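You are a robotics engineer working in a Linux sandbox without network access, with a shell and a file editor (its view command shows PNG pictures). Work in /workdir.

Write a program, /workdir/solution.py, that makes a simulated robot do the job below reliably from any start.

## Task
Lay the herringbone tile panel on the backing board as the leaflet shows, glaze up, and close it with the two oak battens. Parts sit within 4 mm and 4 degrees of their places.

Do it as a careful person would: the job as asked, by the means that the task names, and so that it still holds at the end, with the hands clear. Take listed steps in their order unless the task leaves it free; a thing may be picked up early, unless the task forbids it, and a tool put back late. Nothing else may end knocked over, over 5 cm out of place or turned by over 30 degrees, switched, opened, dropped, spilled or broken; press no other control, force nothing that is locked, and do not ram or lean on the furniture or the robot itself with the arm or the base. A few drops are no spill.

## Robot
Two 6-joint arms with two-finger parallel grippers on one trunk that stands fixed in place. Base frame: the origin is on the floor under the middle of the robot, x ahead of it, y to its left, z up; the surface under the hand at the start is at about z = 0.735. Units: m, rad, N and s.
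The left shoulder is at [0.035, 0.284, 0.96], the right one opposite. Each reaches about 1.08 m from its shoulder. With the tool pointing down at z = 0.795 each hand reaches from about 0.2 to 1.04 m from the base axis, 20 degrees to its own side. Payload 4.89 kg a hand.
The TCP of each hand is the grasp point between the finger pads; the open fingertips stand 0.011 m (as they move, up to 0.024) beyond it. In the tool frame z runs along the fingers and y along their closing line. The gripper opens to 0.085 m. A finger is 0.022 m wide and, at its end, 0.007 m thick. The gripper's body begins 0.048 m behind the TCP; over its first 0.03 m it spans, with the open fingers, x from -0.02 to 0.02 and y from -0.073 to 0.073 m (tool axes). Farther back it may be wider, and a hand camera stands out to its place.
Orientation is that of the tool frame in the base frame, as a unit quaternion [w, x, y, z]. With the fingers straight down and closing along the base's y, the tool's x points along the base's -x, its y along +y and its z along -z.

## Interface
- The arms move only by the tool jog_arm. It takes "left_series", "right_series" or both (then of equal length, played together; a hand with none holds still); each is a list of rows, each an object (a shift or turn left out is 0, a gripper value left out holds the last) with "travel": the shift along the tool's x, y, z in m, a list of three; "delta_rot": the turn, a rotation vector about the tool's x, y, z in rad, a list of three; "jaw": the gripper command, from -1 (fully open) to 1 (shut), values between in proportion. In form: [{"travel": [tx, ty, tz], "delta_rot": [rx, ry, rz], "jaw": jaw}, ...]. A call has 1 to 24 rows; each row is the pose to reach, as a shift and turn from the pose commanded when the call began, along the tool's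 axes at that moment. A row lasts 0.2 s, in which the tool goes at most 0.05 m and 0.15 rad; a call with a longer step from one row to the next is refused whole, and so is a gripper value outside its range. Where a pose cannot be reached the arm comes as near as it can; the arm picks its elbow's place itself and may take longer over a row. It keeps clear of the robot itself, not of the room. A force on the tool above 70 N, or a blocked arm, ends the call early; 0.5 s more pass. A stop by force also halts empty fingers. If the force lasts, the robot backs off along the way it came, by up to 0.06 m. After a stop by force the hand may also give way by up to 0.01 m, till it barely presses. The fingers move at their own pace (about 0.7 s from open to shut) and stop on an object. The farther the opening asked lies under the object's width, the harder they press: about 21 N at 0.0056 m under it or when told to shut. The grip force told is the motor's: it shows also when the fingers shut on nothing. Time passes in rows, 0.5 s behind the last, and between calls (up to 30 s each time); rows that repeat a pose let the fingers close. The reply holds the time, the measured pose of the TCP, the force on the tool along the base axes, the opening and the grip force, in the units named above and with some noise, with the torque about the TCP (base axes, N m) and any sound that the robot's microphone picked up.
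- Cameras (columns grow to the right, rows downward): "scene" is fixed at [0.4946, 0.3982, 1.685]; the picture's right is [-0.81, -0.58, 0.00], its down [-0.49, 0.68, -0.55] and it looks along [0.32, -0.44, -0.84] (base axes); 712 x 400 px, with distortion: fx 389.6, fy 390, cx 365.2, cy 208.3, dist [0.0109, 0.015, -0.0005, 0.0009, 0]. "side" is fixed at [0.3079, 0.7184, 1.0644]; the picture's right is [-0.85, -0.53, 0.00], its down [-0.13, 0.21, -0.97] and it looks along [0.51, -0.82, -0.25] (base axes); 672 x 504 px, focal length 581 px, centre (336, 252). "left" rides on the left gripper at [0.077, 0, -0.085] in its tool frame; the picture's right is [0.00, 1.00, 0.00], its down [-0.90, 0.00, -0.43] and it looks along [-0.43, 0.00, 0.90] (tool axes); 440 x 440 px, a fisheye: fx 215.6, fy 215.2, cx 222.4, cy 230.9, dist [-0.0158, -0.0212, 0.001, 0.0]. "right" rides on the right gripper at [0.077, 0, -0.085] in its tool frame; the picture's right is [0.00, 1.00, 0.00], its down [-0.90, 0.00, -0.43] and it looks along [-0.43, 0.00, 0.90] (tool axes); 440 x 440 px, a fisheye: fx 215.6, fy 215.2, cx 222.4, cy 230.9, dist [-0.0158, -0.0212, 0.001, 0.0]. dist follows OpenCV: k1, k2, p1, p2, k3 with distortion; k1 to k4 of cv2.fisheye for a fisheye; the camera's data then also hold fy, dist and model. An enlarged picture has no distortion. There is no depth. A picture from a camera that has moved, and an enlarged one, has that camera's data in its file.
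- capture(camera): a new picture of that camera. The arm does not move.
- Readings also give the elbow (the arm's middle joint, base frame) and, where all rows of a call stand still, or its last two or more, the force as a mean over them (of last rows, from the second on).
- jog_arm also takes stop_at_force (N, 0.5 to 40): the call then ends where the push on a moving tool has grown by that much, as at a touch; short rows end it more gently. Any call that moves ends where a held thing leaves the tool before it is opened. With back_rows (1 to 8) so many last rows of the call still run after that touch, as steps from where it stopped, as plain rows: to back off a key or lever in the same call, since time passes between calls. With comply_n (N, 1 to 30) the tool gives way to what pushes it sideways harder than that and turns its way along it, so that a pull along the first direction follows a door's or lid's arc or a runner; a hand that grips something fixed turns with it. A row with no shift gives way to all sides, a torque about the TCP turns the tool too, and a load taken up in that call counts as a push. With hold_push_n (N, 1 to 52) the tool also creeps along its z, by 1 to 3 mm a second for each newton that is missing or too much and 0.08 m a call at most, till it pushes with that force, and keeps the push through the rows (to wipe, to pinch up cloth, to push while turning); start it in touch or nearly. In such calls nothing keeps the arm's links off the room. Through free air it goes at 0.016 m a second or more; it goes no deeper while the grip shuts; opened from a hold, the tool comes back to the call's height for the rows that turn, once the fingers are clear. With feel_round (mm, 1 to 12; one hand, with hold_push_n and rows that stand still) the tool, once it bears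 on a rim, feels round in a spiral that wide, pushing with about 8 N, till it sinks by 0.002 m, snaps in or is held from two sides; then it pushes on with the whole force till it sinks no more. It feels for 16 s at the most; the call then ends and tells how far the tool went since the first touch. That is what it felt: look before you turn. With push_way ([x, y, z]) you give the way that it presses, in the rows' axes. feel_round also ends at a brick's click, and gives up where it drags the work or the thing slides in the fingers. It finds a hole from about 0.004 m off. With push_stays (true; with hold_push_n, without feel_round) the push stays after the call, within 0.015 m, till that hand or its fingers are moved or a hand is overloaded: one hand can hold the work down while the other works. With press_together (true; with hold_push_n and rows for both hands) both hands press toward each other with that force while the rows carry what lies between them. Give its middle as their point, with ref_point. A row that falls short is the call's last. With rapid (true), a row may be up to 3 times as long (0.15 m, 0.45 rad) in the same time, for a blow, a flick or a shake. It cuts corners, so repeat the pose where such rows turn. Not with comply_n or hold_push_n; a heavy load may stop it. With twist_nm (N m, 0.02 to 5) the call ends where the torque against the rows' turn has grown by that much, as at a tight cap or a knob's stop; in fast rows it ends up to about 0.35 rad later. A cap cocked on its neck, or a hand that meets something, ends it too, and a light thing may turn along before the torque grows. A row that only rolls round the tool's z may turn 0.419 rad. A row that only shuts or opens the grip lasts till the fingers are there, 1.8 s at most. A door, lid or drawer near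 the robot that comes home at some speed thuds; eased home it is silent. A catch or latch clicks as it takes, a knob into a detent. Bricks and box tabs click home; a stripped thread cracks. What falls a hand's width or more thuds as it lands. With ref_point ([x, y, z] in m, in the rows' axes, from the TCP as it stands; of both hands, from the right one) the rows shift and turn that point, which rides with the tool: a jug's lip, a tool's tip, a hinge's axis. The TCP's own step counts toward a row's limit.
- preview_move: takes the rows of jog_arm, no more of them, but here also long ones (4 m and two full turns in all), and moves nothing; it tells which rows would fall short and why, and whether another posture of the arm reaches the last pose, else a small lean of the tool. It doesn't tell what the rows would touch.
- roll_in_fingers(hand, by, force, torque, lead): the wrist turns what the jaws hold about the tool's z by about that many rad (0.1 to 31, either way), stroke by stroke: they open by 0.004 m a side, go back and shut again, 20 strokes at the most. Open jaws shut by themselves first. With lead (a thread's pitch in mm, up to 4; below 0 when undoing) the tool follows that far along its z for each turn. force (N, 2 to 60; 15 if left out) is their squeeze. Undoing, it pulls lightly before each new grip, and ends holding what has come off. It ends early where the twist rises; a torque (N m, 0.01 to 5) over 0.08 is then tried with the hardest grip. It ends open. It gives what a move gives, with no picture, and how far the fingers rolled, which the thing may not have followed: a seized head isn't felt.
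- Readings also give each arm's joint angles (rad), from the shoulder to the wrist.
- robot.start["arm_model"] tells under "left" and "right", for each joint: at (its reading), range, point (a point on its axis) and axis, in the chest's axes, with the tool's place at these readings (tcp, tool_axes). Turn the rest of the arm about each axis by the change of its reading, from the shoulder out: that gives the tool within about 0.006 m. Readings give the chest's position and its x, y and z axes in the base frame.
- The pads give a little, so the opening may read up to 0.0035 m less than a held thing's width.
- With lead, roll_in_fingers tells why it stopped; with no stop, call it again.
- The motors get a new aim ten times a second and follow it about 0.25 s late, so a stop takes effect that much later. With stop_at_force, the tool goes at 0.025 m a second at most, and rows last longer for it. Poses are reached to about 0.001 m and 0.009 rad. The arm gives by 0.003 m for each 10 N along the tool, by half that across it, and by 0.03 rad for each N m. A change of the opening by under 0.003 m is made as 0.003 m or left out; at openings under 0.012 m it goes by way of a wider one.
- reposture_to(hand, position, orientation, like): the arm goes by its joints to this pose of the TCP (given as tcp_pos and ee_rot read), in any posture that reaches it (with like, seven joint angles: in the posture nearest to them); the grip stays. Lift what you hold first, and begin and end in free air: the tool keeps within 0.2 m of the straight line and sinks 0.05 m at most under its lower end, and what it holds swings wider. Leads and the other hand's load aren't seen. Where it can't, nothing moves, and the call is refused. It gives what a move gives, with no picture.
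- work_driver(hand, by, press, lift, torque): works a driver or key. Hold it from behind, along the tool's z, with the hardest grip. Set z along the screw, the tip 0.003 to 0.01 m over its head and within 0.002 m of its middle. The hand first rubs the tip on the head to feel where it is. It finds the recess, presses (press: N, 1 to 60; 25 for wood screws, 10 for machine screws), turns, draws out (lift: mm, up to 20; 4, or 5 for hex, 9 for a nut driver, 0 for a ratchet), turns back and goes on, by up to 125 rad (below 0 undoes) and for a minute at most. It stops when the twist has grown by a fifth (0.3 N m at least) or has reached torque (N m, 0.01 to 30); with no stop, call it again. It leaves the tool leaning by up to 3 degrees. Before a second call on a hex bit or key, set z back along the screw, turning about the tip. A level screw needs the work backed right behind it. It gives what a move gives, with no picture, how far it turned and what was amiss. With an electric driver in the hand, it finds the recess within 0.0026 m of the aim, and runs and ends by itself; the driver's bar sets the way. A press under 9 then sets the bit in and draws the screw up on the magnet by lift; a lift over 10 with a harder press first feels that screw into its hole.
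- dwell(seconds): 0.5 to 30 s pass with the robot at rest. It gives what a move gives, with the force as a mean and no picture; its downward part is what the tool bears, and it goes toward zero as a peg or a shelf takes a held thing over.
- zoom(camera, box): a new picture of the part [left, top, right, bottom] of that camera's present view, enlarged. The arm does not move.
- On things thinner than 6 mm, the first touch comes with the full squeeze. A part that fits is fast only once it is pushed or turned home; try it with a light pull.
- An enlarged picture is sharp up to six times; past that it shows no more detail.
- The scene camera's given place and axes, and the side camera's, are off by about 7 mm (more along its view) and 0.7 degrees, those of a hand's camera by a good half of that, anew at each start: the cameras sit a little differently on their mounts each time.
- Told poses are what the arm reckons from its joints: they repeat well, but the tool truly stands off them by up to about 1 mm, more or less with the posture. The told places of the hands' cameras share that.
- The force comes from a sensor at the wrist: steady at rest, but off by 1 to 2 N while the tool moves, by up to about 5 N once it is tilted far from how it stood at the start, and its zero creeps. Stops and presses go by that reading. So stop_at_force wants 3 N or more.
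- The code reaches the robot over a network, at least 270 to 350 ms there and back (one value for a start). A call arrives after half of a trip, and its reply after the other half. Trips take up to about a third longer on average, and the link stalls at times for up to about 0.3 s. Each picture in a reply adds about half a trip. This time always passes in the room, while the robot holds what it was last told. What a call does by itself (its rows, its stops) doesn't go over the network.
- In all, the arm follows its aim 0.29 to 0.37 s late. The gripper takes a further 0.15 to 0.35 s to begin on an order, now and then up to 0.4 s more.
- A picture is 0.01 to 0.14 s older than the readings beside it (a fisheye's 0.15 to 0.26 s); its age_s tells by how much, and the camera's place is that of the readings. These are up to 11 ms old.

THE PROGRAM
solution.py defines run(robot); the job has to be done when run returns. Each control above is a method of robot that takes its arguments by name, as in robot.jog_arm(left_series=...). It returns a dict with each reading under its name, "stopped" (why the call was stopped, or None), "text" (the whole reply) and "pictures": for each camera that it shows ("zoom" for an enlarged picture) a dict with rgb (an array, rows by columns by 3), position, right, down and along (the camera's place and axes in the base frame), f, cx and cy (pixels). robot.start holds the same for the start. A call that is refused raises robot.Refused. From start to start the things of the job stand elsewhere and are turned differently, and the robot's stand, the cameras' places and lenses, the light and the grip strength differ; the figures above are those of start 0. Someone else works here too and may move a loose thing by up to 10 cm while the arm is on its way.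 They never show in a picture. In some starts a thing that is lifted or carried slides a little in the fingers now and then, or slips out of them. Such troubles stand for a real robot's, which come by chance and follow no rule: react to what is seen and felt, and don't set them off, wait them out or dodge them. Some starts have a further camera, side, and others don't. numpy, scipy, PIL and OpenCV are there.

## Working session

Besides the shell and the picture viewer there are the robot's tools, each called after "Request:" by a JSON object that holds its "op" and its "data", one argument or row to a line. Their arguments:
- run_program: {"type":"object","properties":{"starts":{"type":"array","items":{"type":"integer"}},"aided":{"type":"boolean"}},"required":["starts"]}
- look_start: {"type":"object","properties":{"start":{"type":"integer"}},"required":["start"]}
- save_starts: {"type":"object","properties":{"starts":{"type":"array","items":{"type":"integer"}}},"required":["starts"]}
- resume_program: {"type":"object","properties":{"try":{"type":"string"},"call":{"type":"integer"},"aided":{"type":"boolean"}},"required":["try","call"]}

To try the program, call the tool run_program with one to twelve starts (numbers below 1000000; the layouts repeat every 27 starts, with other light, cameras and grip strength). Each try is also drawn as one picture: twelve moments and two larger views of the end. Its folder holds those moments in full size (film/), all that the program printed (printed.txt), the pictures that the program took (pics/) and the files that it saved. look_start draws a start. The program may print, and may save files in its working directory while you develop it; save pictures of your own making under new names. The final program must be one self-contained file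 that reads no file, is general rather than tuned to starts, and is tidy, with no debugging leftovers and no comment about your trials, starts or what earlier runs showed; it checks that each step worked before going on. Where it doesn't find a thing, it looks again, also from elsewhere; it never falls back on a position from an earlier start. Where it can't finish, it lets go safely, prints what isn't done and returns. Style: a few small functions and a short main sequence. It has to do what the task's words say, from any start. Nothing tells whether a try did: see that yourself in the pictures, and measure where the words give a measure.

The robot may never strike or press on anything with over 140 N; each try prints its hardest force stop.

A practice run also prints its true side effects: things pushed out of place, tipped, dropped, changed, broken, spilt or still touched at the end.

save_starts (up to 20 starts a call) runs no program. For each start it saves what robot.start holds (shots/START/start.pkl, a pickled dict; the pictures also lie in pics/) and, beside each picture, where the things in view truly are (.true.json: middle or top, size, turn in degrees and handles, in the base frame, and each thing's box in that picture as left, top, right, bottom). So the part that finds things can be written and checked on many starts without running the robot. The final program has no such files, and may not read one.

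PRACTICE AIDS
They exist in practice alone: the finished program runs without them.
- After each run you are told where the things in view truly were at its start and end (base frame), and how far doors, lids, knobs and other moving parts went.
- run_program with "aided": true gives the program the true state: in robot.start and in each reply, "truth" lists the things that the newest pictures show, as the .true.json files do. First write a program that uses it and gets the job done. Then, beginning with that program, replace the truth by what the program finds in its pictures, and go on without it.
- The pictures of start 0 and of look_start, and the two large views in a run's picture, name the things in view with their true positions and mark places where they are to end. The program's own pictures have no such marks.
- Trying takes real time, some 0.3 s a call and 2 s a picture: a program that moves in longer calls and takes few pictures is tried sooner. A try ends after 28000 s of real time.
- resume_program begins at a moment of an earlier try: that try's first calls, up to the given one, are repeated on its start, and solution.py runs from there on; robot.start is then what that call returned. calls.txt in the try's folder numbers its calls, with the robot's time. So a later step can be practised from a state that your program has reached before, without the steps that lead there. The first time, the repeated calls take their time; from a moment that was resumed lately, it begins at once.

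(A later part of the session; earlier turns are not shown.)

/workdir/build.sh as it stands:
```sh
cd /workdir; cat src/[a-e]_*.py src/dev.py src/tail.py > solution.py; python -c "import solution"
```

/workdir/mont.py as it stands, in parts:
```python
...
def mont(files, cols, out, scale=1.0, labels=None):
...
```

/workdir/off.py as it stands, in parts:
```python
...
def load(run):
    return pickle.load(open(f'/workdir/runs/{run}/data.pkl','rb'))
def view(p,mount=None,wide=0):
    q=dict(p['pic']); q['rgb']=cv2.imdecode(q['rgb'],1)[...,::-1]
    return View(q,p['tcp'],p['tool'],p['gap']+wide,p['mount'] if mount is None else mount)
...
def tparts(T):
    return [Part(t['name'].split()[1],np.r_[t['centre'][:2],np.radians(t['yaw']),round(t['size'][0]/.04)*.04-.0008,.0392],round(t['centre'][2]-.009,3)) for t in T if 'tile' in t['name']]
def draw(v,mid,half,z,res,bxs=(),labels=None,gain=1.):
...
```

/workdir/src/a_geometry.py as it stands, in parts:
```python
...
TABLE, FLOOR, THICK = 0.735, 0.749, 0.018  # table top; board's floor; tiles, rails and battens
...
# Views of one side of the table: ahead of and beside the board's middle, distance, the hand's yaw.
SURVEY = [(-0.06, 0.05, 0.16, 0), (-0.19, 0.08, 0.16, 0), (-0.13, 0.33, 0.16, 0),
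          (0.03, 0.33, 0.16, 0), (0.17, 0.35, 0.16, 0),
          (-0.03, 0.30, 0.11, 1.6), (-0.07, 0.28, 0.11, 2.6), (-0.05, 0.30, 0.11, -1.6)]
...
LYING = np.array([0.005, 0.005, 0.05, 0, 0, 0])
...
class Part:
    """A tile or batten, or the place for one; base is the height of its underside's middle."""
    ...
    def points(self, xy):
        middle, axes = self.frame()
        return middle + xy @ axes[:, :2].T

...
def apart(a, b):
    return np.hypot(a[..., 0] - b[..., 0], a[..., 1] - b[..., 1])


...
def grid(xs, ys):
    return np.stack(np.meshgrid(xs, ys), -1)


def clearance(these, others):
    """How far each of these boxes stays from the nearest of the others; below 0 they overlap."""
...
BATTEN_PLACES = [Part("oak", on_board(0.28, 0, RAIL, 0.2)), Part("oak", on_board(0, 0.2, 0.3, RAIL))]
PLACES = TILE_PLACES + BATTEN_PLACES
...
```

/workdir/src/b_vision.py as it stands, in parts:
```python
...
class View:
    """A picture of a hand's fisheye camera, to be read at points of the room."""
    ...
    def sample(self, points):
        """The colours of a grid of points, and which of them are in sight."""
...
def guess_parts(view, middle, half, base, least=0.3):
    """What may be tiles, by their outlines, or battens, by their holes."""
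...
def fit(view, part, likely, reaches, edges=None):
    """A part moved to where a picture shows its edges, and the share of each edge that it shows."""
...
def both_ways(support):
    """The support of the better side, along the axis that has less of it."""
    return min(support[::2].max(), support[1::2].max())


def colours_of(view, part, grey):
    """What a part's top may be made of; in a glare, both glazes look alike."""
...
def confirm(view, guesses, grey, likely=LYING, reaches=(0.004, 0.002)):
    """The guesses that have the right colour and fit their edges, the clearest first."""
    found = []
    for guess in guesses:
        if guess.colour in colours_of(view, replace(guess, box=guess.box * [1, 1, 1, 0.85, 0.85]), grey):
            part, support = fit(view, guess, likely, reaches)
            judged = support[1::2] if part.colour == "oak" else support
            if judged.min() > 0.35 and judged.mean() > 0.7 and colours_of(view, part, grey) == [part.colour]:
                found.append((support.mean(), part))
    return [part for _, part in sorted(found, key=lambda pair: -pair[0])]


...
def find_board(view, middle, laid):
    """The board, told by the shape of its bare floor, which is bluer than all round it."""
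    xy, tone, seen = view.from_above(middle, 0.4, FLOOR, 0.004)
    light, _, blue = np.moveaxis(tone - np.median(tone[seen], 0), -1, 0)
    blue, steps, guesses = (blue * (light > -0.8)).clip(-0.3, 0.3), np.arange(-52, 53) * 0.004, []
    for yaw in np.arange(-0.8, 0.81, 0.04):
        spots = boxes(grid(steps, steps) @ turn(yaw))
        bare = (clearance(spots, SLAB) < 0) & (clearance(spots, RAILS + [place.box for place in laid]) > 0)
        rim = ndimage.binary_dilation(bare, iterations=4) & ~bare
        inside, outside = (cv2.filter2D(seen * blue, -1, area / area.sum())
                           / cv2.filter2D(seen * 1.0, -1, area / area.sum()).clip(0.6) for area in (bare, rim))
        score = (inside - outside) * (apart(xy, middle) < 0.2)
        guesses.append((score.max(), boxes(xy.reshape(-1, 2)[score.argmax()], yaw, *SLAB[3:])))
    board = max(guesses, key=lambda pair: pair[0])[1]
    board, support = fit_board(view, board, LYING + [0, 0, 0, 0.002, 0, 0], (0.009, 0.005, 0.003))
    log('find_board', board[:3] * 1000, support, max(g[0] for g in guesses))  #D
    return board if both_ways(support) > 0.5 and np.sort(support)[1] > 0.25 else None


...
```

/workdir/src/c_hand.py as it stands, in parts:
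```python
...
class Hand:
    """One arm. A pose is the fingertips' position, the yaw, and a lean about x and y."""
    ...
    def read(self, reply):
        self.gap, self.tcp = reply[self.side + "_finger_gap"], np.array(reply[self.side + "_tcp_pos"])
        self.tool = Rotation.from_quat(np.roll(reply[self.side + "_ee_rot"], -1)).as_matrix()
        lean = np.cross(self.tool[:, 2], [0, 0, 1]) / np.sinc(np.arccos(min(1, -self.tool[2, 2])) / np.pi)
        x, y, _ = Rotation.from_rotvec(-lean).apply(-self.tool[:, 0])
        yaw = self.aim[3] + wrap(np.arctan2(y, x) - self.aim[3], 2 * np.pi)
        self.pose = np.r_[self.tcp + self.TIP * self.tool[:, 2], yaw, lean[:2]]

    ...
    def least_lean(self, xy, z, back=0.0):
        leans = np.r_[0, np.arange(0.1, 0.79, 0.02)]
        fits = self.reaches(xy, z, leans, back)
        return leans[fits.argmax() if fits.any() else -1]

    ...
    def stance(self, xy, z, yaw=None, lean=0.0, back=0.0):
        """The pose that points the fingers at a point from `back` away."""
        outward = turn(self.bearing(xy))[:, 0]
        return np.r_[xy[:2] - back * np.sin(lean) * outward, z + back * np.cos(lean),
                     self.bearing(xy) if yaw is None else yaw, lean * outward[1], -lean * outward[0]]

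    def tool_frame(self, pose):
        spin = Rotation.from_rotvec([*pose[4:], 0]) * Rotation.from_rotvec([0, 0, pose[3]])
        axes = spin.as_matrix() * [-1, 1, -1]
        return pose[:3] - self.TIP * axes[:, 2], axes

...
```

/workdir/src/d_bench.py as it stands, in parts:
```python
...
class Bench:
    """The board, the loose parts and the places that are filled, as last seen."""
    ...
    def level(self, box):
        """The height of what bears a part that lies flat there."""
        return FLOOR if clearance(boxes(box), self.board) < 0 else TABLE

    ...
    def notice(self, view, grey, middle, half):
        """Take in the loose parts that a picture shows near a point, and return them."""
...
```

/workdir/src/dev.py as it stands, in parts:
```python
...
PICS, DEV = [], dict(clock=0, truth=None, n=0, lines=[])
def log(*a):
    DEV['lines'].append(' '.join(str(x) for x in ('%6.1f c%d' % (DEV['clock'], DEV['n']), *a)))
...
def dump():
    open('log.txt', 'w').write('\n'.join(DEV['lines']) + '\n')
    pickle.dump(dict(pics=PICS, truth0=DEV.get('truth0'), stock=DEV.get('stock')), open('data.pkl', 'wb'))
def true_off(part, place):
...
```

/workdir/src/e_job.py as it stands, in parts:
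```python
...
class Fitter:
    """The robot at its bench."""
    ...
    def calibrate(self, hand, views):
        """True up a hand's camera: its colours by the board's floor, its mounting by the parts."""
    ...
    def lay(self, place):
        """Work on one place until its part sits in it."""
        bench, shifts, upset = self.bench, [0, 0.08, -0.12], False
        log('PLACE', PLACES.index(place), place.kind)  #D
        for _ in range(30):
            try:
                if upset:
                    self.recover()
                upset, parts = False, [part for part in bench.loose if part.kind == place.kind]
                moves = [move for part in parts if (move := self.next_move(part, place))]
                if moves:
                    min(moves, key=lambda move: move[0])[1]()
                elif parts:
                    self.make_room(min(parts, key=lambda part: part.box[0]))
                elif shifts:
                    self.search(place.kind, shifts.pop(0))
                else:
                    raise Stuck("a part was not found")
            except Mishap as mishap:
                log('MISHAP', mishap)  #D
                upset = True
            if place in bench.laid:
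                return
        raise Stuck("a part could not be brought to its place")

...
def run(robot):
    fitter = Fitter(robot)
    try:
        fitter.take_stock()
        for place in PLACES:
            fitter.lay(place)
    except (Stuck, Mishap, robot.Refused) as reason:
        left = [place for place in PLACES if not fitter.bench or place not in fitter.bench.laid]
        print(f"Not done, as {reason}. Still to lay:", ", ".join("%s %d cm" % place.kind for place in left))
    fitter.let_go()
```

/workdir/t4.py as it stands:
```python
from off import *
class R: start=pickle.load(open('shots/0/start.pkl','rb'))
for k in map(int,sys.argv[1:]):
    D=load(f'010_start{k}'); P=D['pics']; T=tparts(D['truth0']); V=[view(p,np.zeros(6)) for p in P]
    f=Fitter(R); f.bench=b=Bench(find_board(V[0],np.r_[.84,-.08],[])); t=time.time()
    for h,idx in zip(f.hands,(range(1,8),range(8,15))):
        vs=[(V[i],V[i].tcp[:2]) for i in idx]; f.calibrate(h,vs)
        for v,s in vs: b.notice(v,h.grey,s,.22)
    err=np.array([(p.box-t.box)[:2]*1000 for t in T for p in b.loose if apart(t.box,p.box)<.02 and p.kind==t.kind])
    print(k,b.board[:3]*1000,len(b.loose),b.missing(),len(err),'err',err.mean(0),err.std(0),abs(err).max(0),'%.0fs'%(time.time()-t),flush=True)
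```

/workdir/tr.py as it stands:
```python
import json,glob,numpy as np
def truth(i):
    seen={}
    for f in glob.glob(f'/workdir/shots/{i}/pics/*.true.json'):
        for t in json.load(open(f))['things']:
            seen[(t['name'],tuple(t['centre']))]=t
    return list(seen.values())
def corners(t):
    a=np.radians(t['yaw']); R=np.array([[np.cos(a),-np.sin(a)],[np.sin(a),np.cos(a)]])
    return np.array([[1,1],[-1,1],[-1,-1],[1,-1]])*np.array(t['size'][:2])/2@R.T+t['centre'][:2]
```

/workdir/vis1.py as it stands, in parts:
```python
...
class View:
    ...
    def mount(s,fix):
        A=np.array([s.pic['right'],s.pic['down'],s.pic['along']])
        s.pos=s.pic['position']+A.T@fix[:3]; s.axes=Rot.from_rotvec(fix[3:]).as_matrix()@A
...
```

```bash
cd /workdir; cat > t13.py <<'EOF'
from off import *
class R: start=pickle.load(open('shots/0/start.pkl','rb'))
ims=[]
for k in map(int,sys.argv[1:]):
    D=load(f'010_start{k}'); P=D['pics']; T=tparts(D['truth0']); V=[view(p,np.zeros(6)) for p in P]
    f=Fitter(R); f.bench=b=Bench(find_board(V[0],np.r_[.84,-.08],[])); print(DEV['lines'][-1])
    for h,idx in zip(f.hands,(range(1,8),range(8,15))):
        vs=[(V[i],V[i].tcp[:2]) for i in idx]; f.calibrate(h,vs); print(DEV['lines'][-1])
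        for v,s in vs:
            b.notice(v,h.grey,s,.22)
            for g in guess_parts(v,s,.22,TABLE):
                if g.colour=='oak':
                    q,sup=fit(v,g,LYING,(.004,.002)); print('  oak',s,g.box*1000,sup,colours_of(v,g,h.grey),colours_of(v,q,h.grey),b.level(g.box))
        ims.append(draw(vs[0][0],b.board[:2]-[.08,0],.3,.753,.0013,[p.box for p in b.loose]+[b.board]))
mont(ims,4,'v/a.png')
EOF
python t13.py 1 7
```

```text
   0.0 c0 find_board [844.7  50.7   0.1] [0.7 0.9 1.  1. ] 0.18161164668502003
   0.0 c0 calibrated right [ 2.8  3.5  0.4 -2.  -2.3 -1.1] [848.2  55.1   3.5]
  oak [0.7 0. ] [ 848.7  -94.8 3140.4  200.    20. ] [0.  0.9 1.  0. ] [] [] 0.749
  oak [0.7 0. ] [  661.4    14.7 -1246.9   200.     20. ] [0.  0.1 0.  0.2] ['oak'] ['oak'] 0.735
  oak [0.7 0. ] [  649.4    52.1 -1251.7   300.     20. ] [0.  0.1 0.  0.1] ['oak'] ['oak'] 0.735
  oak [0.7 0. ] [  626.2    85.5 -1418.6   200.     20. ] [0.6 0.9 1.  0.2] ['oak'] ['oak'] 0.735
  oak [0.7 0. ] [  683.3    54.7 -1571.3   300.     20. ] [1.  0.1 1.  0.9] ['oak'] ['oak'] 0.735
  oak [0.7 0. ] [  728.7   213.8 -2268.7   200.     20. ] [0.  0.1 0.  0.1] ['oak'] ['oak'] 0.749
  oak [ 0.7 -0.3] [  599.9  -110.  -2505.6   300.     20. ] [0.  0.1 0.2 0.1] ['oak'] ['oak'] 0.735
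  oak [ 1.  -0.3] [  997.6  -105.3 -3007.    300.     20. ] [0.2 0.1 0.  0.1] [] [] 0.735
  oak [ 1.  -0.3] [  998.6   -88.7 -2852.    300.     20. ] [0.4 0.1 0.  0.1] ['oak'] ['oak'] 0.735
  oak [ 0.8 -0.2] [  685.5  -150.5 -2613.4   300.     20. ] [0.  0.1 0.  0.1] ['oak'] ['oak'] 0.735
  oak [ 0.8 -0.2] [ 779.   -84.1 -352.7  300.    20. ] [0.  0.1 0.  0.2] ['oak'] ['oak'] 0.749
   0.0 c0 calibrated left [-0.2  2.8 -1.1 -0.3 -2.7 -2.7] [850.5  55.6  -0.5]
  oak [0.7 0.1] [  738.9  -128.  -1597.6   200.     20. ] [0.  0.1 0.  0.4] [] [] 0.735
  oak [0.7 0.1] [  787.4  -108.5 -2089.5   300.     20. ] [0. 0. 0. 0.] [] [] 0.735
  oak [0.7 0.1] [ 738.5   -1.9 -182.4  300.    20. ] [0. 0. 0. 0.] ['oak'] ['oak'] 0.749
  oak [0.7 0.1] [  687.9    32.7 -1049.7   300.     20. ] [0.  0.1 0.  0.1] ['oak'] ['oak'] 0.735
  oak [0.7 0.1] [  651.9    52.1 -1250.    300.     20. ] [0.  0.1 0.  0.1] ['oak'] ['oak'] 0.735
  oak [0.7 0.1] [  628.5    85.4 -1417.7   200.     20. ] [0.4 1.  1.  0.3] ['oak'] ['oak'] 0.735
  oak [0.7 0.1] [  685.9    54.7 -1570.4   300.     20. ] [1.  0.1 1.  0.9] ['oak'] ['oak'] 0.735
  oak [0.7 0.1] [  688.    236.1 -2280.    300.     20. ] [0.  0.1 0.  0.1] ['oak'] ['oak'] 0.735
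  oak [0.8 0.4] [ 661.7  282.3 -858.   300.    20. ] [0.  0.1 0.  0.1] ['oak'] ['oak'] 0.735
  oak [0.8 0.3] [  786.3   192.9 -2812.3   300.     20. ] [1.  0.1 0.  0.1] ['oak'] ['oak'] 0.749
  oak [0.8 0.3] [  743.    310.  -1690.1   300.     20. ] [0.  0.2 1.  0.1] ['oak'] ['oak'] 0.735
  oak [0.8 0.4] [ 638.3  209.8 -827.1  200.    20. ] [0.  0.1 0.  0.1] ['oak'] ['oak'] 0.735
  oak [0.8 0.4] [  764.2   226.6 -2434.9   300.     20. ] [0.  0.1 0.  0.1] ['oak'] ['oak'] 0.735
   0.0 c0 find_board [852.5  79.5   2.4] [0.6 0.8 0.9 0. ] 0.17184733825702628
   0.0 c0 calibrated right [-0.7 -0.2 -4.7 -2.7  6.3  0.8] [851.   85.5  -0.2]
  oak [0.7 0. ] [ 851.1  -93.  3139.9  200.    20. ] [0.  0.7 0.4 0. ] [] [] 0.735
  oak [0.7 0. ] [  654.7    48.9 -1263.1   300.     20. ] [0.  0.2 0.  0.1] ['oak'] ['oak'] 0.735
  oak [0.7 0. ] [  625.1    76.6 -1552.8   200.     20. ] [1.  0.8 1.  0.6] ['oak'] ['oak'] 0.735
  oak [0.7 0. ] [  685.7    56.8 -1571.6   300.     20. ] [1.  0.2 1.  1. ] ['oak'] ['oak'] 0.735
  oak [ 0.7 -0.3] [  619.1  -141.3 -2914.3   300.     20. ] [0.  0.5 0.  0.1] ['oak'] ['oak'] 0.735
  oak [ 0.7 -0.3] [  600.4  -106.4 -2535.4   300.     20. ] [0.  0.  0.2 0.1] ['oak'] ['oak'] 0.735
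  oak [ 0.7 -0.3] [  570.8   -78.8 -2140.2   300.     20. ] [0.  0.1 0.  0. ] ['oak'] ['oak'] 0.735
  oak [ 0.8 -0.2] [ 842.8 -251.7 -224.1  200.    20. ] [0.2 0.1 0.  0.1] ['oak'] ['oak'] 0.735
  oak [ 0.8 -0.2] [ 846.3 -180.1 -931.8  300.    20. ] [0.  0.1 0.  0.1] ['oak'] ['oak'] 0.735
  oak [ 0.8 -0.2] [  778.   -164.5 -1619.9   200.     20. ] [0.4 0.  0.  0.1] ['oak'] ['oak'] 0.735
  oak [ 0.8 -0.2] [  688.4  -146.3 -2620.2   300.     20. ] [0.  0.2 0.  0. ] [] [] 0.735
   0.0 c0 calibrated left [ 0.  -2.1 -1.1 -0.4 -3.6  4.2] [849.2  90.8  -2.2]
  oak [0.7 0.1] [  653.2    47.4 -1262.9   300.     20. ] [0.2 0.1 0.  0.1] ['oak'] ['oak'] 0.735
  oak [0.7 0.1] [  623.7    74.8 -1552.5   200.     20. ] [1.  0.8 0.8 0.6] ['oak'] ['oak'] 0.735
  oak [0.7 0.1] [  683.9    55.2 -1569.9   300.     20. ] [1.  0.8 1.  1. ] ['oak'] ['oak'] 0.735
  oak [0.7 0.4] [ 555.7  221.8 -858.   300.    20. ] [0.  0.2 0.  0. ] ['oak'] ['oak'] 0.735
  oak [0.9 0.4] [  858.1   565.8 -2685.4   300.     20. ] [0.  0.  0.  0.1] ['oak'] ['oak'] 0.735
  oak [1.  0.4] [ 1116.1   643.5 -2760.2   300.     20. ] [0.  0.1 0.  0.1] ['oak'] ['oak'] 0.735
  oak [0.8 0.3] [  711.8   184.9 -2699.7   300.     20. ] [0.  0.1 0.2 0.1] ['oak'] ['oak'] 0.735
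  oak [0.8 0.3] [  743.2   193.  -2612.3   200.     20. ] [0.4 0.  0.  0.1] [] [] 0.749
  oak [0.8 0.4] [660.6 218.5 -89.4 200.   20. ] [0.2 0.1 0.6 0.1] ['oak'] ['oak'] 0.735
```

View /workdir/v/a.png

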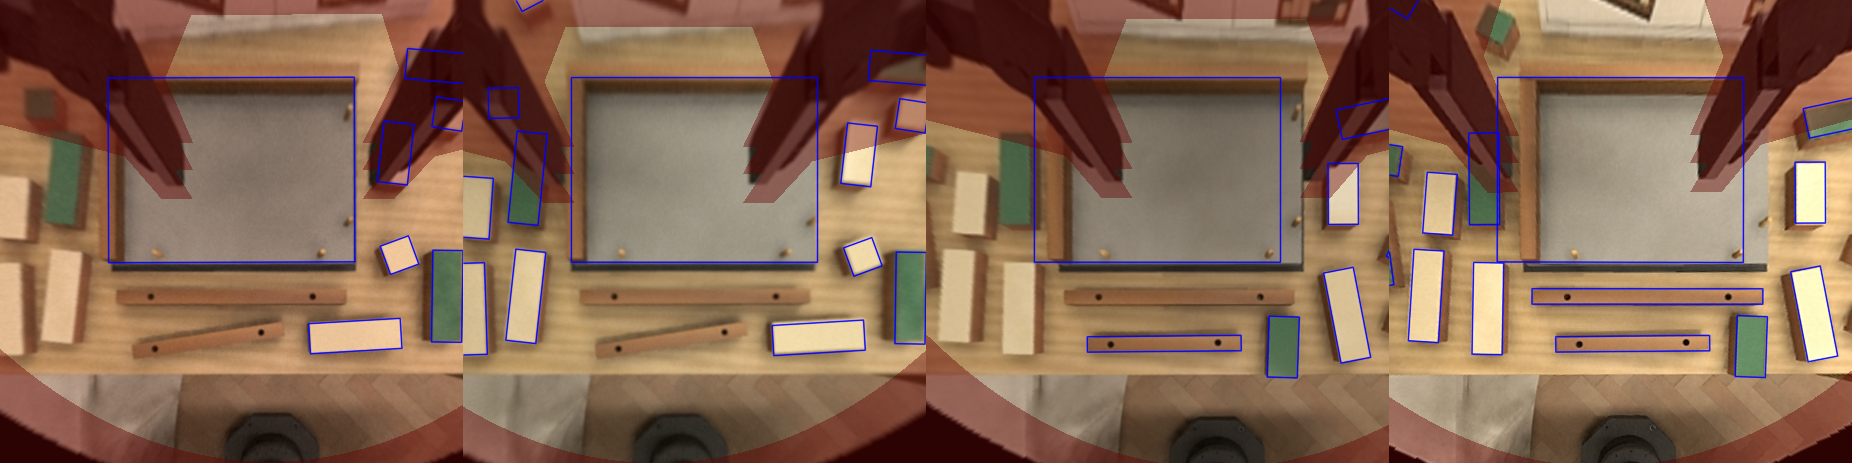

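```bash
cd /workdir; python - <<'EOF'
s=open('src/b_vision.py').read()
s=s.replace('''            judged = support[1::2] if part.colour == "oak" else support
            if judged.min() > 0.35 and judged.mean() > 0.7 and colours_of(view, part, grey) == [part.colour]:
''','''            whole = support.min() > 0.35 and support.mean() > 0.7
            if part.colour == "oak":  # it stands out less from the table
                whole = support[1::2].max() > 0.6 and support[::2].max() > 0.35
            if whole and colours_of(view, part, grey) == [part.colour]:
''').replace('''    return board if both_ways(support) > 0.5 and np.sort(support)[1] > 0.25 else None
''','''    covered = sum(place in laid for place in BATTEN_PLACES)
    return board if both_ways(support) > 0.5 and np.sort(support)[covered] > 0.3 else None
''')
open('src/b_vision.py','w').write(s)
EOF
cat > cover.py <<'EOF'
from off import *
from tr import truth
class R: start=pickle.load(open('shots/0/start.pkl','rb'))
P0=load('010_start0')['pics'][0]['pic']
def synth(h,pose,gap=.085):
    tcp,T=h.tool_frame(pose); p=dict(P0,rgb=np.zeros((440,440,3),np.uint8),position=tcp+T@[.077,0,-.085],right=T@[0,1,0],down=T@[-.903,0,-.43],along=T@[-.43,0,.903])
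    return View(p,tcp,T,gap,np.zeros(6))
def cover(SV,by):
    xy=grid(np.arange(1.16,.5,-.01),by+np.arange(.6,-.6,-.01)).transpose(1,0,2); C=np.zeros(xy.shape[:2],int)
    for side in 'right','left':
        h=Hand(R,side)
        for x,y,back,yaw in SV:
            spot=np.r_[.85+x,by+h.sign*y]; v=synth(h,h.stance(spot,.753,-h.sign*yaw,h.least_lean(spot,.753,back),back))
            ok=np.ones(C.shape,bool)
            for a in np.arange(0,6.28,.52): ok&=v.sample(np.dstack([xy+.028*np.r_[np.cos(a),np.sin(a)],np.full(C.shape,.753)]))[1]
            C+=ok&(apart(xy,spot)<.22)&(apart(xy,v.eye)<1.2*(v.eye[2]-.753))
    return C
if __name__=='__main__':
    ims=[]
    for SV in SURVEY,eval(sys.argv[1]):
        C=cover(SV,-.045); im=cv2.resize(np.uint8([[0,0,200],[0,200,255],[0,200,0],[200,200,0]])[C.clip(0,3)],None,fx=7,fy=7,interpolation=0)
        for k in range(27):
            T=tparts(truth(k)); by=max(np.arange(-.245,.06,.05),key=lambda y:clearance(np.r_[.85,y,0,.24,.32],[t.box for t in T]))
            for t in T: cv2.circle(im,(int((.6-(t.box[1]-by))*700),int((1.16-t.box[0])*700)),2,(0,0,0),-1)
        ims.append(im)
    mont(ims,2,'v/a.png')
EOF
python cover.py "[(-0.06, 0.05, 0.16, 0), (-0.17, 0.08, 0.16, 0), (-0.13, 0.33, 0.16, 0),(0.03, 0.33, 0.16, 0), (0.19, 0.37, 0.16, 0),(0.14,0.22,0.16,0),(-0.03, 0.30, 0.11, 1.6), (-0.07, 0.28, 0.11, 2.6), (-0.05, 0.30, 0.11, -1.6)]"
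```

```text
(no output)
```

View /workdir/v/a.png

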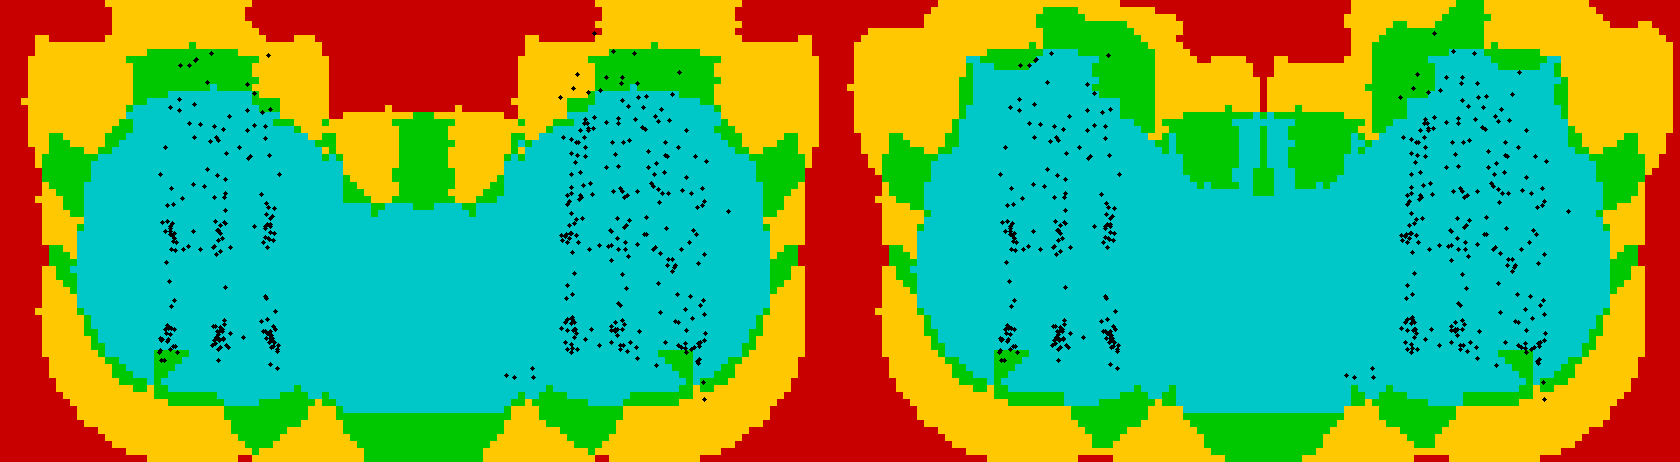

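```bash
cd /workdir; python - <<'EOF'
s=open('src/a_geometry.py').read()
a=s.index('SURVEY = '); b=s.index('\n\n',a)
s=s[:a]+'''SURVEY = [(-0.06, 0.05, 0.16, 0), (-0.17, 0.08, 0.16, 0), (-0.13, 0.33, 0.16, 0),
          (0.03, 0.33, 0.16, 0), (0.19, 0.37, 0.16, 0), (0.12, 0.22, 0.16, 0),
          (-0.03, 0.30, 0.11, 1.6), (-0.07, 0.28, 0.11, 2.6), (-0.05, 0.30, 0.11, -1.6)]'''+s[b:]
open('src/a_geometry.py','w').write(s)
s=open('src/e_job.py').read()
s=s.replace("        log('PLACE', PLACES.index(place), place.kind)  #D\n","        log('PLACE', PLACES.index(place), place.kind); snapshot(self, place)  #D\n")
open('src/e_job.py','w').write(s)
s=open('src/dev.py').read()
s=s.replace("stock=DEV.get('stock'))","stock=DEV.get('stock'), snaps=DEV.get('snaps'))")
s+='''def snapshot(f, place):
    b = f.bench
    DEV.setdefault('snaps', {})[PLACES.index(place)] = dict(call=DEV['n'], board=b.board.tolist(), leaflet=b.leaflet.tolist(), ground=b.ground.points.tolist(), laid=[PLACES.index(p) for p in b.laid],
        loose=[(p.colour, p.box.tolist(), float(p.base)) for p in b.loose], hand=f.hands.index(f.hand), hands=[(h.mount.tolist(), h.grey.tolist(), float(h.lane)) for h in f.hands])
def restore(f, s):
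    f.bench = b = Bench(np.array(s['board'])); b.leaflet = np.array(s['leaflet']); b.ground = Delaunay(s['ground']); b.laid = [PLACES[i] for i in s['laid']]
    b.loose = [Part(c, np.array(x), z) for c, x, z in s['loose']]; f.hand = f.hands[s['hand']]
    for h, (m, g, l) in zip(f.hands, s['hands']): h.mount, h.grey, h.lane = np.array(m), np.array(g), l
'''
open('src/dev.py','w').write(s)
s=open('src/e_job.py').read()
s=s.replace('''        for place in PLACES:
            fitter.lay(place)''','''        for place in PLACES[len(fitter.bench.laid):]:
            fitter.lay(place)''')
open('src/e_job.py','w').write(s)
EOF
cat > resume.py <<'EOF'
# python resume.py RUN PLACE : builds solution.py that starts at that place; prints the call number
import sys,pickle,os
os.system('sh build.sh'); s=pickle.load(open(f'runs/{sys.argv[1]}/data.pkl','rb'))['snaps'][int(sys.argv[2])]
open('solution.py','a').write(f'\nFitter.take_stock = lambda f: restore(f, {s!r})\n'); print('call',s['call'])
EOF
python t4.py 1 7 3; sh build.sh
```

```text
1 [850.5  55.6  -0.5] 19 Counter() 16 err [-0.6 -0.2] [1.3 0.4] [2.  0.9] 28s
Traceback (most recent call last):
  File "/workdir/t4.py", line 5, in <module>
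    f=Fitter(R); f.bench=b=Bench(find_board(V[0],np.r_[.84,-.08],[])); t=time.time()
                           ~~~~~^^^^^^^^^^^^^^^^^^^^^^^^^^^^^^^^^^^^^
  File "S", line 540, in __init__
  File "S", line 115, in to_world
TypeError: 'NoneType' object is not subscriptable
```

Request:
{"op": "run_program", "data": {
  "starts": [100,101,102,103],
  "aided": true
}}

```text
start 100: the program ran to its end; ended at 821 s after 437 calls; force stops 0; side effects: none; picture: runs/014_start100/film.png
truly, at the start (base frame, m): long cream tile middle [1.083, 0.253, 0.744], turned -113.0 degrees; long cream tile middle [0.684, -0.269, 0.744], turned 1.0 degrees; long cream tile middle [0.678, 0.207, 0.744], turned 99.0 degrees; long green tile middle [0.69, -0.327, 0.744], turned 0.0 degrees; long green tile middle [0.677, 0.326, 0.744], turned -3.0 degrees; long green tile middle [0.64, -0.443, 0.744], turned -130.0 degrees; long green tile middle [0.864, 0.171, 0.744], turned 7.0 degrees; short cream tile middle [0.825, -0.254, 0.744], turned -3.0 degrees; short cream tile middle [0.831, 0.243, 0.744], turned 7.0 degrees; short green tile middle [0.886, -0.335, 0.744], turned 24.0 degrees; short green tile middle [0.826, 0.305, 0.744], turned -3.0 degrees; square cream tile middle [0.755, -0.386, 0.744], turned 87.0 degrees; square cream tile middle [0.907, -0.426, 0.744], turned 102.0 degrees; square cream tile middle [0.986, -0.386, 0.744], turned 110.0 degrees; square cream tile middle [0.959, 0.243, 0.744], turned 29.0 degrees; square green tile middle [0.974, -0.274, 0.744], turned 62.0 degrees
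truly, at the end (base frame, m): long cream tile middle [1.083, 0.253, 0.744], turned -113.0 degrees; long cream tile middle [0.851, -0.044, 0.758], turned -1.0 degrees; long cream tile middle [0.812, -0.003, 0.758], turned 180.0 degrees; long green tile middle [0.69, -0.327, 0.744], turned 0.0 degrees; long green tile middle [0.891, 0.036, 0.758], turned -90.0 degrees; long green tile middle [0.931, -0.009, 0.758], turned -90.0 degrees; long green tile middle [0.864, 0.171, 0.744], turned 7.0 degrees; short cream tile middle [0.792, 0.036, 0.758], turned 0.0 degrees; short cream tile middle [0.831, 0.243, 0.744], turned 7.0 degrees; short green tile middle [0.886, -0.335, 0.744], turned 24.0 degrees; short green tile middle [0.851, 0.056, 0.758], turned -90.0 degrees; square cream tile middle [0.931, 0.076, 0.758], turned 0.0 degrees; square cream tile middle [0.772, 0.076, 0.758], turned 90.0 degrees; square cream tile middle [0.986, -0.386, 0.744], turned 110.0 degrees; square cream tile middle [0.637, -0.252, 0.744], turned 0.0 degrees; square green tile middle [0.974, -0.274, 0.744], turned 62.0 degrees
Not done, as a part could not be brought to its place. Still to lay: cream 12 cm, cream 8 cm, cream 4 cm, green 4 cm, green 8 cm, green 12 cm, green 12 cm, cream 4 cm, oak 20 cm, oak 30 cm
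Counter({' the part is not where it was': 28, ' the part or the board is not where it should be': 1})

start 101: the program ran to its end; ended at 1676 s after 835 calls; force stops 0; side effects: none; picture: runs/014_start101/film.png
truly, at the start (base frame, m): long cream tile middle [0.658, 0.159, 0.744], turned 0.0 degrees; long cream tile middle [0.667, -0.301, 0.744], turned -24.0 degrees; long cream tile middle [0.675, 0.236, 0.744], turned -8.0 degrees; long green tile middle [0.796, -0.452, 0.744], turned 0.0 degrees; long green tile middle [0.675, 0.323, 0.744], turned 3.0 degrees; long green tile middle [0.67, -0.396, 0.744], turned 0.0 degrees; long green tile middle [0.851, 0.166, 0.744], turned -1.0 degrees; short cream tile middle [0.994, -0.381, 0.744], turned 76.0 degrees; short cream tile middle [0.842, 0.234, 0.744], turned 0.0 degrees; short green tile middle [0.788, -0.318, 0.744], turned -7.0 degrees; short green tile middle [0.824, 0.309, 0.744], turned 14.0 degrees; square cream tile middle [0.824, -0.247, 0.744], turned -82.0 degrees; square cream tile middle [0.881, -0.341, 0.744], turned -26.0 degrees; square cream tile middle [0.892, -0.262, 0.744], turned -134.0 degrees; square cream tile middle [1.002, 0.299, 0.744], turned 115.0 degrees; square green tile middle [0.984, -0.285, 0.744], turned -52.0 degrees
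truly, at the end (base frame, m): long cream tile middle [0.812, -0.003, 0.758], turned 0.0 degrees; long cream tile middle [0.852, -0.043, 0.758], turned 0.0 degrees; long cream tile middle [0.891, -0.083, 0.758], turned 0.0 degrees; long green tile middle [0.812, -0.124, 0.758], turned -90.0 degrees; long green tile middle [0.892, 0.036, 0.758], turned 90.0 degrees; long green tile middle [0.931, -0.003, 0.758], turned -90.0 degrees; long green tile middle [0.772, -0.083, 0.758], turned -90.0 degrees; short cream tile middle [0.911, -0.123, 0.758], turned 0.0 degrees; short cream tile middle [0.792, 0.036, 0.758], turned 0.0 degrees; short green tile middle [0.852, 0.056, 0.758], turned -90.0 degrees; short green tile middle [0.852, -0.144, 0.758], turned -89.0 degrees; square cream tile middle [0.931, 0.076, 0.758], turned -90.0 degrees; square cream tile middle [0.773, 0.076, 0.758], turned 0.0 degrees; square cream tile middle [0.931, -0.164, 0.758], turned -180.0 degrees; square cream tile middle [0.772, -0.163, 0.758], turned -179.0 degrees; square green tile middle [0.813, 0.076, 0.758], turned -90.0 degrees
Counter({' the part is not where it was': 3, ' the tile does not slide home': 2, ' the fingers met something': 1})

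start 102: the program ran to its end; ended at 2878 s after 1476 calls; force stops 0; side effects: none; picture: runs/014_start102/film.png
truly, at the start (base frame, m): long cream tile middle [0.666, 0.057, 0.744], turned 5.0 degrees; long cream tile middle [0.69, -0.367, 0.744], turned 1.0 degrees; long cream tile middle [0.666, 0.131, 0.744], turned -10.0 degrees; long green tile middle [0.681, -0.427, 0.744], turned -4.0 degrees; long green tile middle [0.665, 0.205, 0.744], turned -3.0 degrees; long green tile middle [0.589, -0.552, 0.744], turned 79.0 degrees; long green tile middle [0.821, 0.076, 0.744], turned 4.0 degrees; short cream tile middle [0.701, -0.51, 0.744], turned 74.0 degrees; short cream tile middle [0.844, 0.147, 0.744], turned -3.0 degrees; short green tile middle [0.88, -0.374, 0.744], turned -12.0 degrees; short green tile middle [0.785, 0.217, 0.744], turned -12.0 degrees; square cream tile middle [1.022, -0.468, 0.744], turned -96.0 degrees; square cream tile middle [1.028, -0.385, 0.744], turned 19.0 degrees; square cream tile middle [0.793, -0.443, 0.744], turned -60.0 degrees; square cream tile middle [0.94, 0.132, 0.744], turned 94.0 degrees; square green tile middle [0.92, -0.472, 0.744], turned 151.0 degrees
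truly, at the end (base frame, m): long cream tile middle [0.813, -0.103, 0.758], turned 0.0 degrees; long cream tile middle [0.892, -0.183, 0.758], turned 0.0 degrees; long cream tile middle [0.852, -0.143, 0.758], turned 0.0 degrees; long green tile middle [0.812, -0.224, 0.758], turned -90.0 degrees; long green tile middle [0.892, -0.064, 0.758], turned -90.0 degrees; long green tile middle [0.932, -0.103, 0.758], turned 90.0 degrees; long green tile middle [0.772, -0.184, 0.758], turned -89.0 degrees; short cream tile middle [0.792, -0.064, 0.758], turned 0.0 degrees; short cream tile middle [0.912, -0.223, 0.758], turned 0.0 degrees; short green tile middle [0.852, -0.243, 0.758], turned -90.0 degrees; short green tile middle [0.852, -0.044, 0.758], turned -90.0 degrees; square cream tile middle [0.932, -0.263, 0.758], turned -180.0 degrees; square cream tile middle [0.773, -0.263, 0.758], turned 0.0 degrees; square cream tile middle [0.932, -0.024, 0.758], turned -90.0 degrees; square cream tile middle [0.772, -0.024, 0.758], turned 90.0 degrees; square green tile middle [0.813, -0.024, 0.758], turned -180.0 degrees
Not done, as a part was not found. Still to lay: oak 30 cm
Counter({' the tile does not slide home': 7, ' the batten does not go onto its pegs': 5, ' the part or the board is not where it should be': 2, ' the part slipped out of the fingers': 2, ' the fingers met something': 1, ' the part is not where it was': 1})

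start 103: the program ran to its end; ended at 1632 s after 890 calls; force stops 0; side effects: none; picture: runs/014_start103/film.png
truly, at the start (base frame, m): long cream tile middle [0.703, 0.123, 0.744], turned -3.0 degrees; long cream tile middle [0.689, -0.34, 0.744], turned 25.0 degrees; long cream tile middle [0.69, 0.187, 0.744], turned 0.0 degrees; long green tile middle [0.83, -0.486, 0.744], turned -89.0 degrees; long green tile middle [0.665, 0.257, 0.744], turned -176.0 degrees; long green tile middle [0.705, -0.484, 0.744], turned 125.0 degrees; long green tile middle [0.839, 0.118, 0.744], turned 0.0 degrees; short cream tile middle [0.826, -0.312, 0.744], turned 0.0 degrees; short cream tile middle [0.84, 0.183, 0.744], turned -9.0 degrees; short green tile middle [0.848, -0.377, 0.744], turned -3.0 degrees; short green tile middle [0.841, 0.258, 0.744], turned 2.0 degrees; square cream tile middle [0.929, -0.504, 0.744], turned -16.0 degrees; square cream tile middle [1.025, -0.456, 0.744], turned 116.0 degrees; square cream tile middle [0.91, -0.312, 0.744], turned 11.0 degrees; square cream tile middle [0.963, 0.196, 0.744], turned -114.0 degrees; square green tile middle [0.977, -0.335, 0.744], turned 158.0 degrees
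truly, at the end (base frame, m): long cream tile middle [0.891, -0.133, 0.758], turned 0.0 degrees; long cream tile middle [0.812, -0.053, 0.758], turned 0.0 degrees; long cream tile middle [0.852, -0.093, 0.758], turned 0.0 degrees; long green tile middle [0.892, -0.014, 0.758], turned -90.0 degrees; long green tile middle [0.812, -0.175, 0.758], turned 90.0 degrees; long green tile middle [0.931, -0.053, 0.758], turned 90.0 degrees; long green tile middle [0.771, -0.134, 0.758], turned -92.0 degrees; short cream tile middle [0.912, -0.172, 0.758], turned 0.0 degrees; short cream tile middle [0.792, -0.013, 0.758], turned 0.0 degrees; short green tile middle [0.852, -0.194, 0.758], turned -89.0 degrees; short green tile middle [0.852, 0.006, 0.758], turned 90.0 degrees; square cream tile middle [0.773, 0.026, 0.758], turned 0.0 degrees; square cream tile middle [1.025, -0.456, 0.744], turned 116.0 degrees; square cream tile middle [0.931, 0.026, 0.758], turned 0.0 degrees; square cream tile middle [0.932, -0.213, 0.758], turned 0.0 degrees; square green tile middle [0.892, -0.214, 0.758], turned 90.0 degrees
Not done, as the backing board was not found. Still to lay: green 12 cm, cream 4 cm, oak 20 cm, oak 30 cm
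Counter({' the tile does not slide home': 6, ' the fingers did not get the part': 1, ' the part is not where it was': 1})
```

```bash
cd /workdir; for s in 100 101 102 103; do echo == $s; grep -E "STOCK|calibrated|PLACE|MISHAP|STOP|FALLEN|SEARCH|ROOM|DRAG|PEG|ASIDE|PRESSED" runs/014_start$s/log.txt | cut -c1-130 | awk '{k=$3 $4 $5 $6 $7; if(k!=p && k!=pp) print; pp=p; p=k}' | grep -v PLACE | head -42; done
```

```text
== 100
  36.1 c23 calibrated right [ 3.6  2.9 -3.9  1.7  0.3 -9.3] [849.2 -44.8   0.9]
  96.4 c44 calibrated left [ 1.4 -3.2 -3.4  3.4 -2.5 -2.9] [849.5 -45.5   1.2]
  96.4 c44 STOCK [849.5 -45.5   1.2] Counter() 19
 242.5 c104 MISHAP the part or the board is not where it should be
 609.2 c301 ROOM ('cream', 12) [1083.3  250.9 1179.7]
 609.2 c301 DRAG left ('cream', 4) [959.4 241.4 505.9]
 660.7 c324 DRAG left ('cream', 12) [1083.3  250.9 1179.7]
 667.6 c327 MISHAP the part is not where it was
 670.2 c329 DRAG left ('cream', 12) [1083.1  251.3 1179.5]
 675.6 c333 DRAG left ('cream', 12) [1082.4  251.5 1178.5]
 681.0 c337 DRAG left ('cream', 12) [1082.3  251.7 1178. ]
 686.4 c341 DRAG left ('cream', 12) [1082.4  251.7 1178.5]
 692.0 c345 DRAG left ('cream', 12) [1083.   251.3 1178. ]
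 697.4 c349 DRAG left ('cream', 12) [1082.4  251.3 1178.8]
 702.9 c353 DRAG left ('cream', 12) [1083.   251.8 1177.9]
 708.7 c357 DRAG left ('cream', 12) [1082.6  251.5 1178.8]
 714.1 c361 DRAG left ('cream', 12) [1082.8  251.4 1178.4]
 719.3 c365 DRAG left ('cream', 12) [1083.5  251.5 1177.2]
 724.5 c369 DRAG left ('cream', 12) [1082.6  251.5 1179.5]
 729.9 c373 DRAG left ('cream', 12) [1082.9  251.5 1178.9]
 735.3 c377 DRAG left ('cream', 12) [1083.7  251.1 1177.5]
 740.5 c381 DRAG left ('cream', 12) [1082.8  251.6 1178.4]
 751.2 c389 DRAG left ('cream', 12) [1082.7  251.5 1177. ]
 756.7 c393 DRAG left ('cream', 12) [1082.6  251.5 1177.4]
 767.4 c401 DRAG left ('cream', 12) [1082.9  251.5 1177.8]
 772.7 c405 DRAG left ('cream', 12) [1082.6  251.8 1178. ]
 778.2 c409 DRAG left ('cream', 12) [1082.3  251.6 1177.3]
 783.7 c413 DRAG left ('cream', 12) [1082.6  251.3 1178.3]
 794.4 c421 DRAG left ('cream', 12) [1082.7  251.6 1177.9]
 799.9 c425 DRAG left ('cream', 12) [1083.   251.3 1177.2]
 805.3 c429 DRAG left ('cream', 12) [1082.7  251.5 1180.5]
 810.5 c433 DRAG left ('cream', 12) [1082.8  251.7 1176.7]
== 101
  47.1 c28 calibrated right [ 3.2  1.6 11.1 -3.3 -1.5  0.9] [848.  -44.2   1.1]
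 108.4 c50 calibrated left [-0.9 -2.8  8.7 -8.6 -1.3  3.1] [850.2 -45.1  -0.4]
 108.4 c50 STOCK [850.2 -45.1  -0.4] Counter() 19
 139.3 c55 MISHAP the part is not where it was
 157.8 c64 MISHAP the fingers met something
 430.3 c192 DRAG right ('green', 4) [ 984.  -285.2  671.1]
 809.1 c388 MISHAP the tile does not slide home
 980.5 c494 DRAG right ('cream', 8) [ 992.7 -380.7 1317. ]
 985.4 c497 MISHAP the part is not where it was
1162.5 c594 DRAG left ('green', 4) [1044.5  191.1 1480.8]
1469.8 c736 DRAG left ('cream', 4) [1002.5  298.8  422.3]
1563.7 c781 PEG right ('oak', 20) [  632.6     2.2 -1599.3]
1596.5 c795 PRESSED True 0.0
1603.5 c798 PRESSED True -0.1
1606.5 c801 PEG right ('oak', 30) [  675.4   -73.8 -1582. ]
1658.6 c827 PRESSED True -0.2
1665.9 c830 PRESSED True -0.1
== 102
  38.8 c23 calibrated right [-0.4  0.5  0.9 -4.3  1.3  1.4] [ 850.  -146.3    2.7]
  99.3 c45 calibrated left [3.  2.1 2.1 3.4 1.8 3.2] [ 850.4 -145.3   -2.7]
  99.3 c45 STOCK [ 850.4 -145.3   -2.7] Counter() 19
 247.6 c108 MISHAP the fingers met something
 422.3 c200 DRAG left ('cream', 4) [940.4 131.6  60.9]
 692.1 c349 MISHAP the tile does not slide home
1065.6 c584 MISHAP the part or the board is not where it should be
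1168.8 c650 MISHAP the tile does not slide home
1433.5 c814    mv l [844.9 146.1 787.7] err [ 0.1 -0.5  0.7 -0.9 -7.2 -0.6] yaw -0.05 lean 0.00 gap None 0.0288 f [-0.1, 0.1, 0.6]
1433.5 c814 MISHAP the part slipped out of the fingers
1566.5 c888 DRAG right ('cream', 4) [1022.6 -469.1 1470.2]
1627.8 c919 DRAG left ('green', 4) [946.8 211.3 815.4]
1896.8 c1047 DRAG right ('cream', 4) [1028.  -385.8  336.9]
1952.7 c1078 PEG right ('oak', 20) [  625.3  -150.2 -1458.2]
2010.5 c1108 MISHAP the batten does not go onto its pegs
2010.5 c1108 ASIDE right ('oak', 20)
2030.9 c1120 PEG right ('oak', 20) [ 847.9 -345.5  -14.8]
2085.7 c1150 MISHAP the batten does not go onto its pegs
2085.7 c1150 ASIDE right ('oak', 20)
2103.1 c1160 PEG right ('oak', 20) [ 849.7 -346.    -4.7]
2157.1 c1190 MISHAP the batten does not go onto its pegs
2157.1 c1190 ASIDE right ('oak', 20)
2178.6 c1203 PEG right ('oak', 20) [ 847.3 -347.     2.2]
2228.5 c1229 PRESSED True -0.1
2235.4 c1232 PRESSED True 0.0
2238.2 c1235 PEG right ('oak', 30) [  686.8  -174.  -1563.2]
2293.6 c1265 MISHAP the batten does not go onto its pegs
2293.6 c1265 ASIDE right ('oak', 30)
2315.7 c1277 PEG right ('oak', 30) [ 689.4 -164.2 1574.2]
2371.7 c1307 MISHAP the batten does not go onto its pegs
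2371.7 c1307 ASIDE right ('oak', 30)
2394.9 c1320 PEG right ('oak', 30) [  687.9  -128.  -1554.7]
2411.1 c1326    mv r [ 687.6 -128.4  803.3] err [-0.3 -0.2 -0.7  0.2  2.   0.3] yaw -1.55 lean 0.00 gap None 0.0 f [0.8, 0.2, 0.5]
2411.1 c1326 MISHAP the part slipped out of the fingers
2436.0 c1336 SEARCH ('oak', 30) 0
2543.3 c1377 FALLEN ('oak', 30) [  737.7  -146.  -1524.7] 0.7688 [  79.2 -692. ]
2569.1 c1381 MISHAP the part is not where it was
2596.3 c1391 SEARCH ('oak', 30) 0.08
2707.5 c1434 SEARCH ('oak', 30) -0.12
== 103
  37.9 c23 calibrated right [-0.7  0.  -3.7 -1.6  6.9  2.9] [849.4 -95.3   2.2]
  98.2 c45 calibrated left [ 0.9 -1.5 -3.7 -3.5  4.4  1.9] [848.9 -93.9  -0.3]
  98.2 c45 STOCK [848.9 -93.9  -0.3] Counter() 19
 424.4 c195 MISHAP the fingers did not get the part
 487.7 c226 MISHAP the part is not where it was
 765.2 c389 MISHAP the tile does not slide home
1222.8 c682 DRAG left ('cream', 4) [ 962.2  196.6 1148.1]
1318.6 c728 DRAG right ('green', 4) [ 978.6 -335.1 1183.6]
1608.8 c878 MISHAP the tile does not slide home
```

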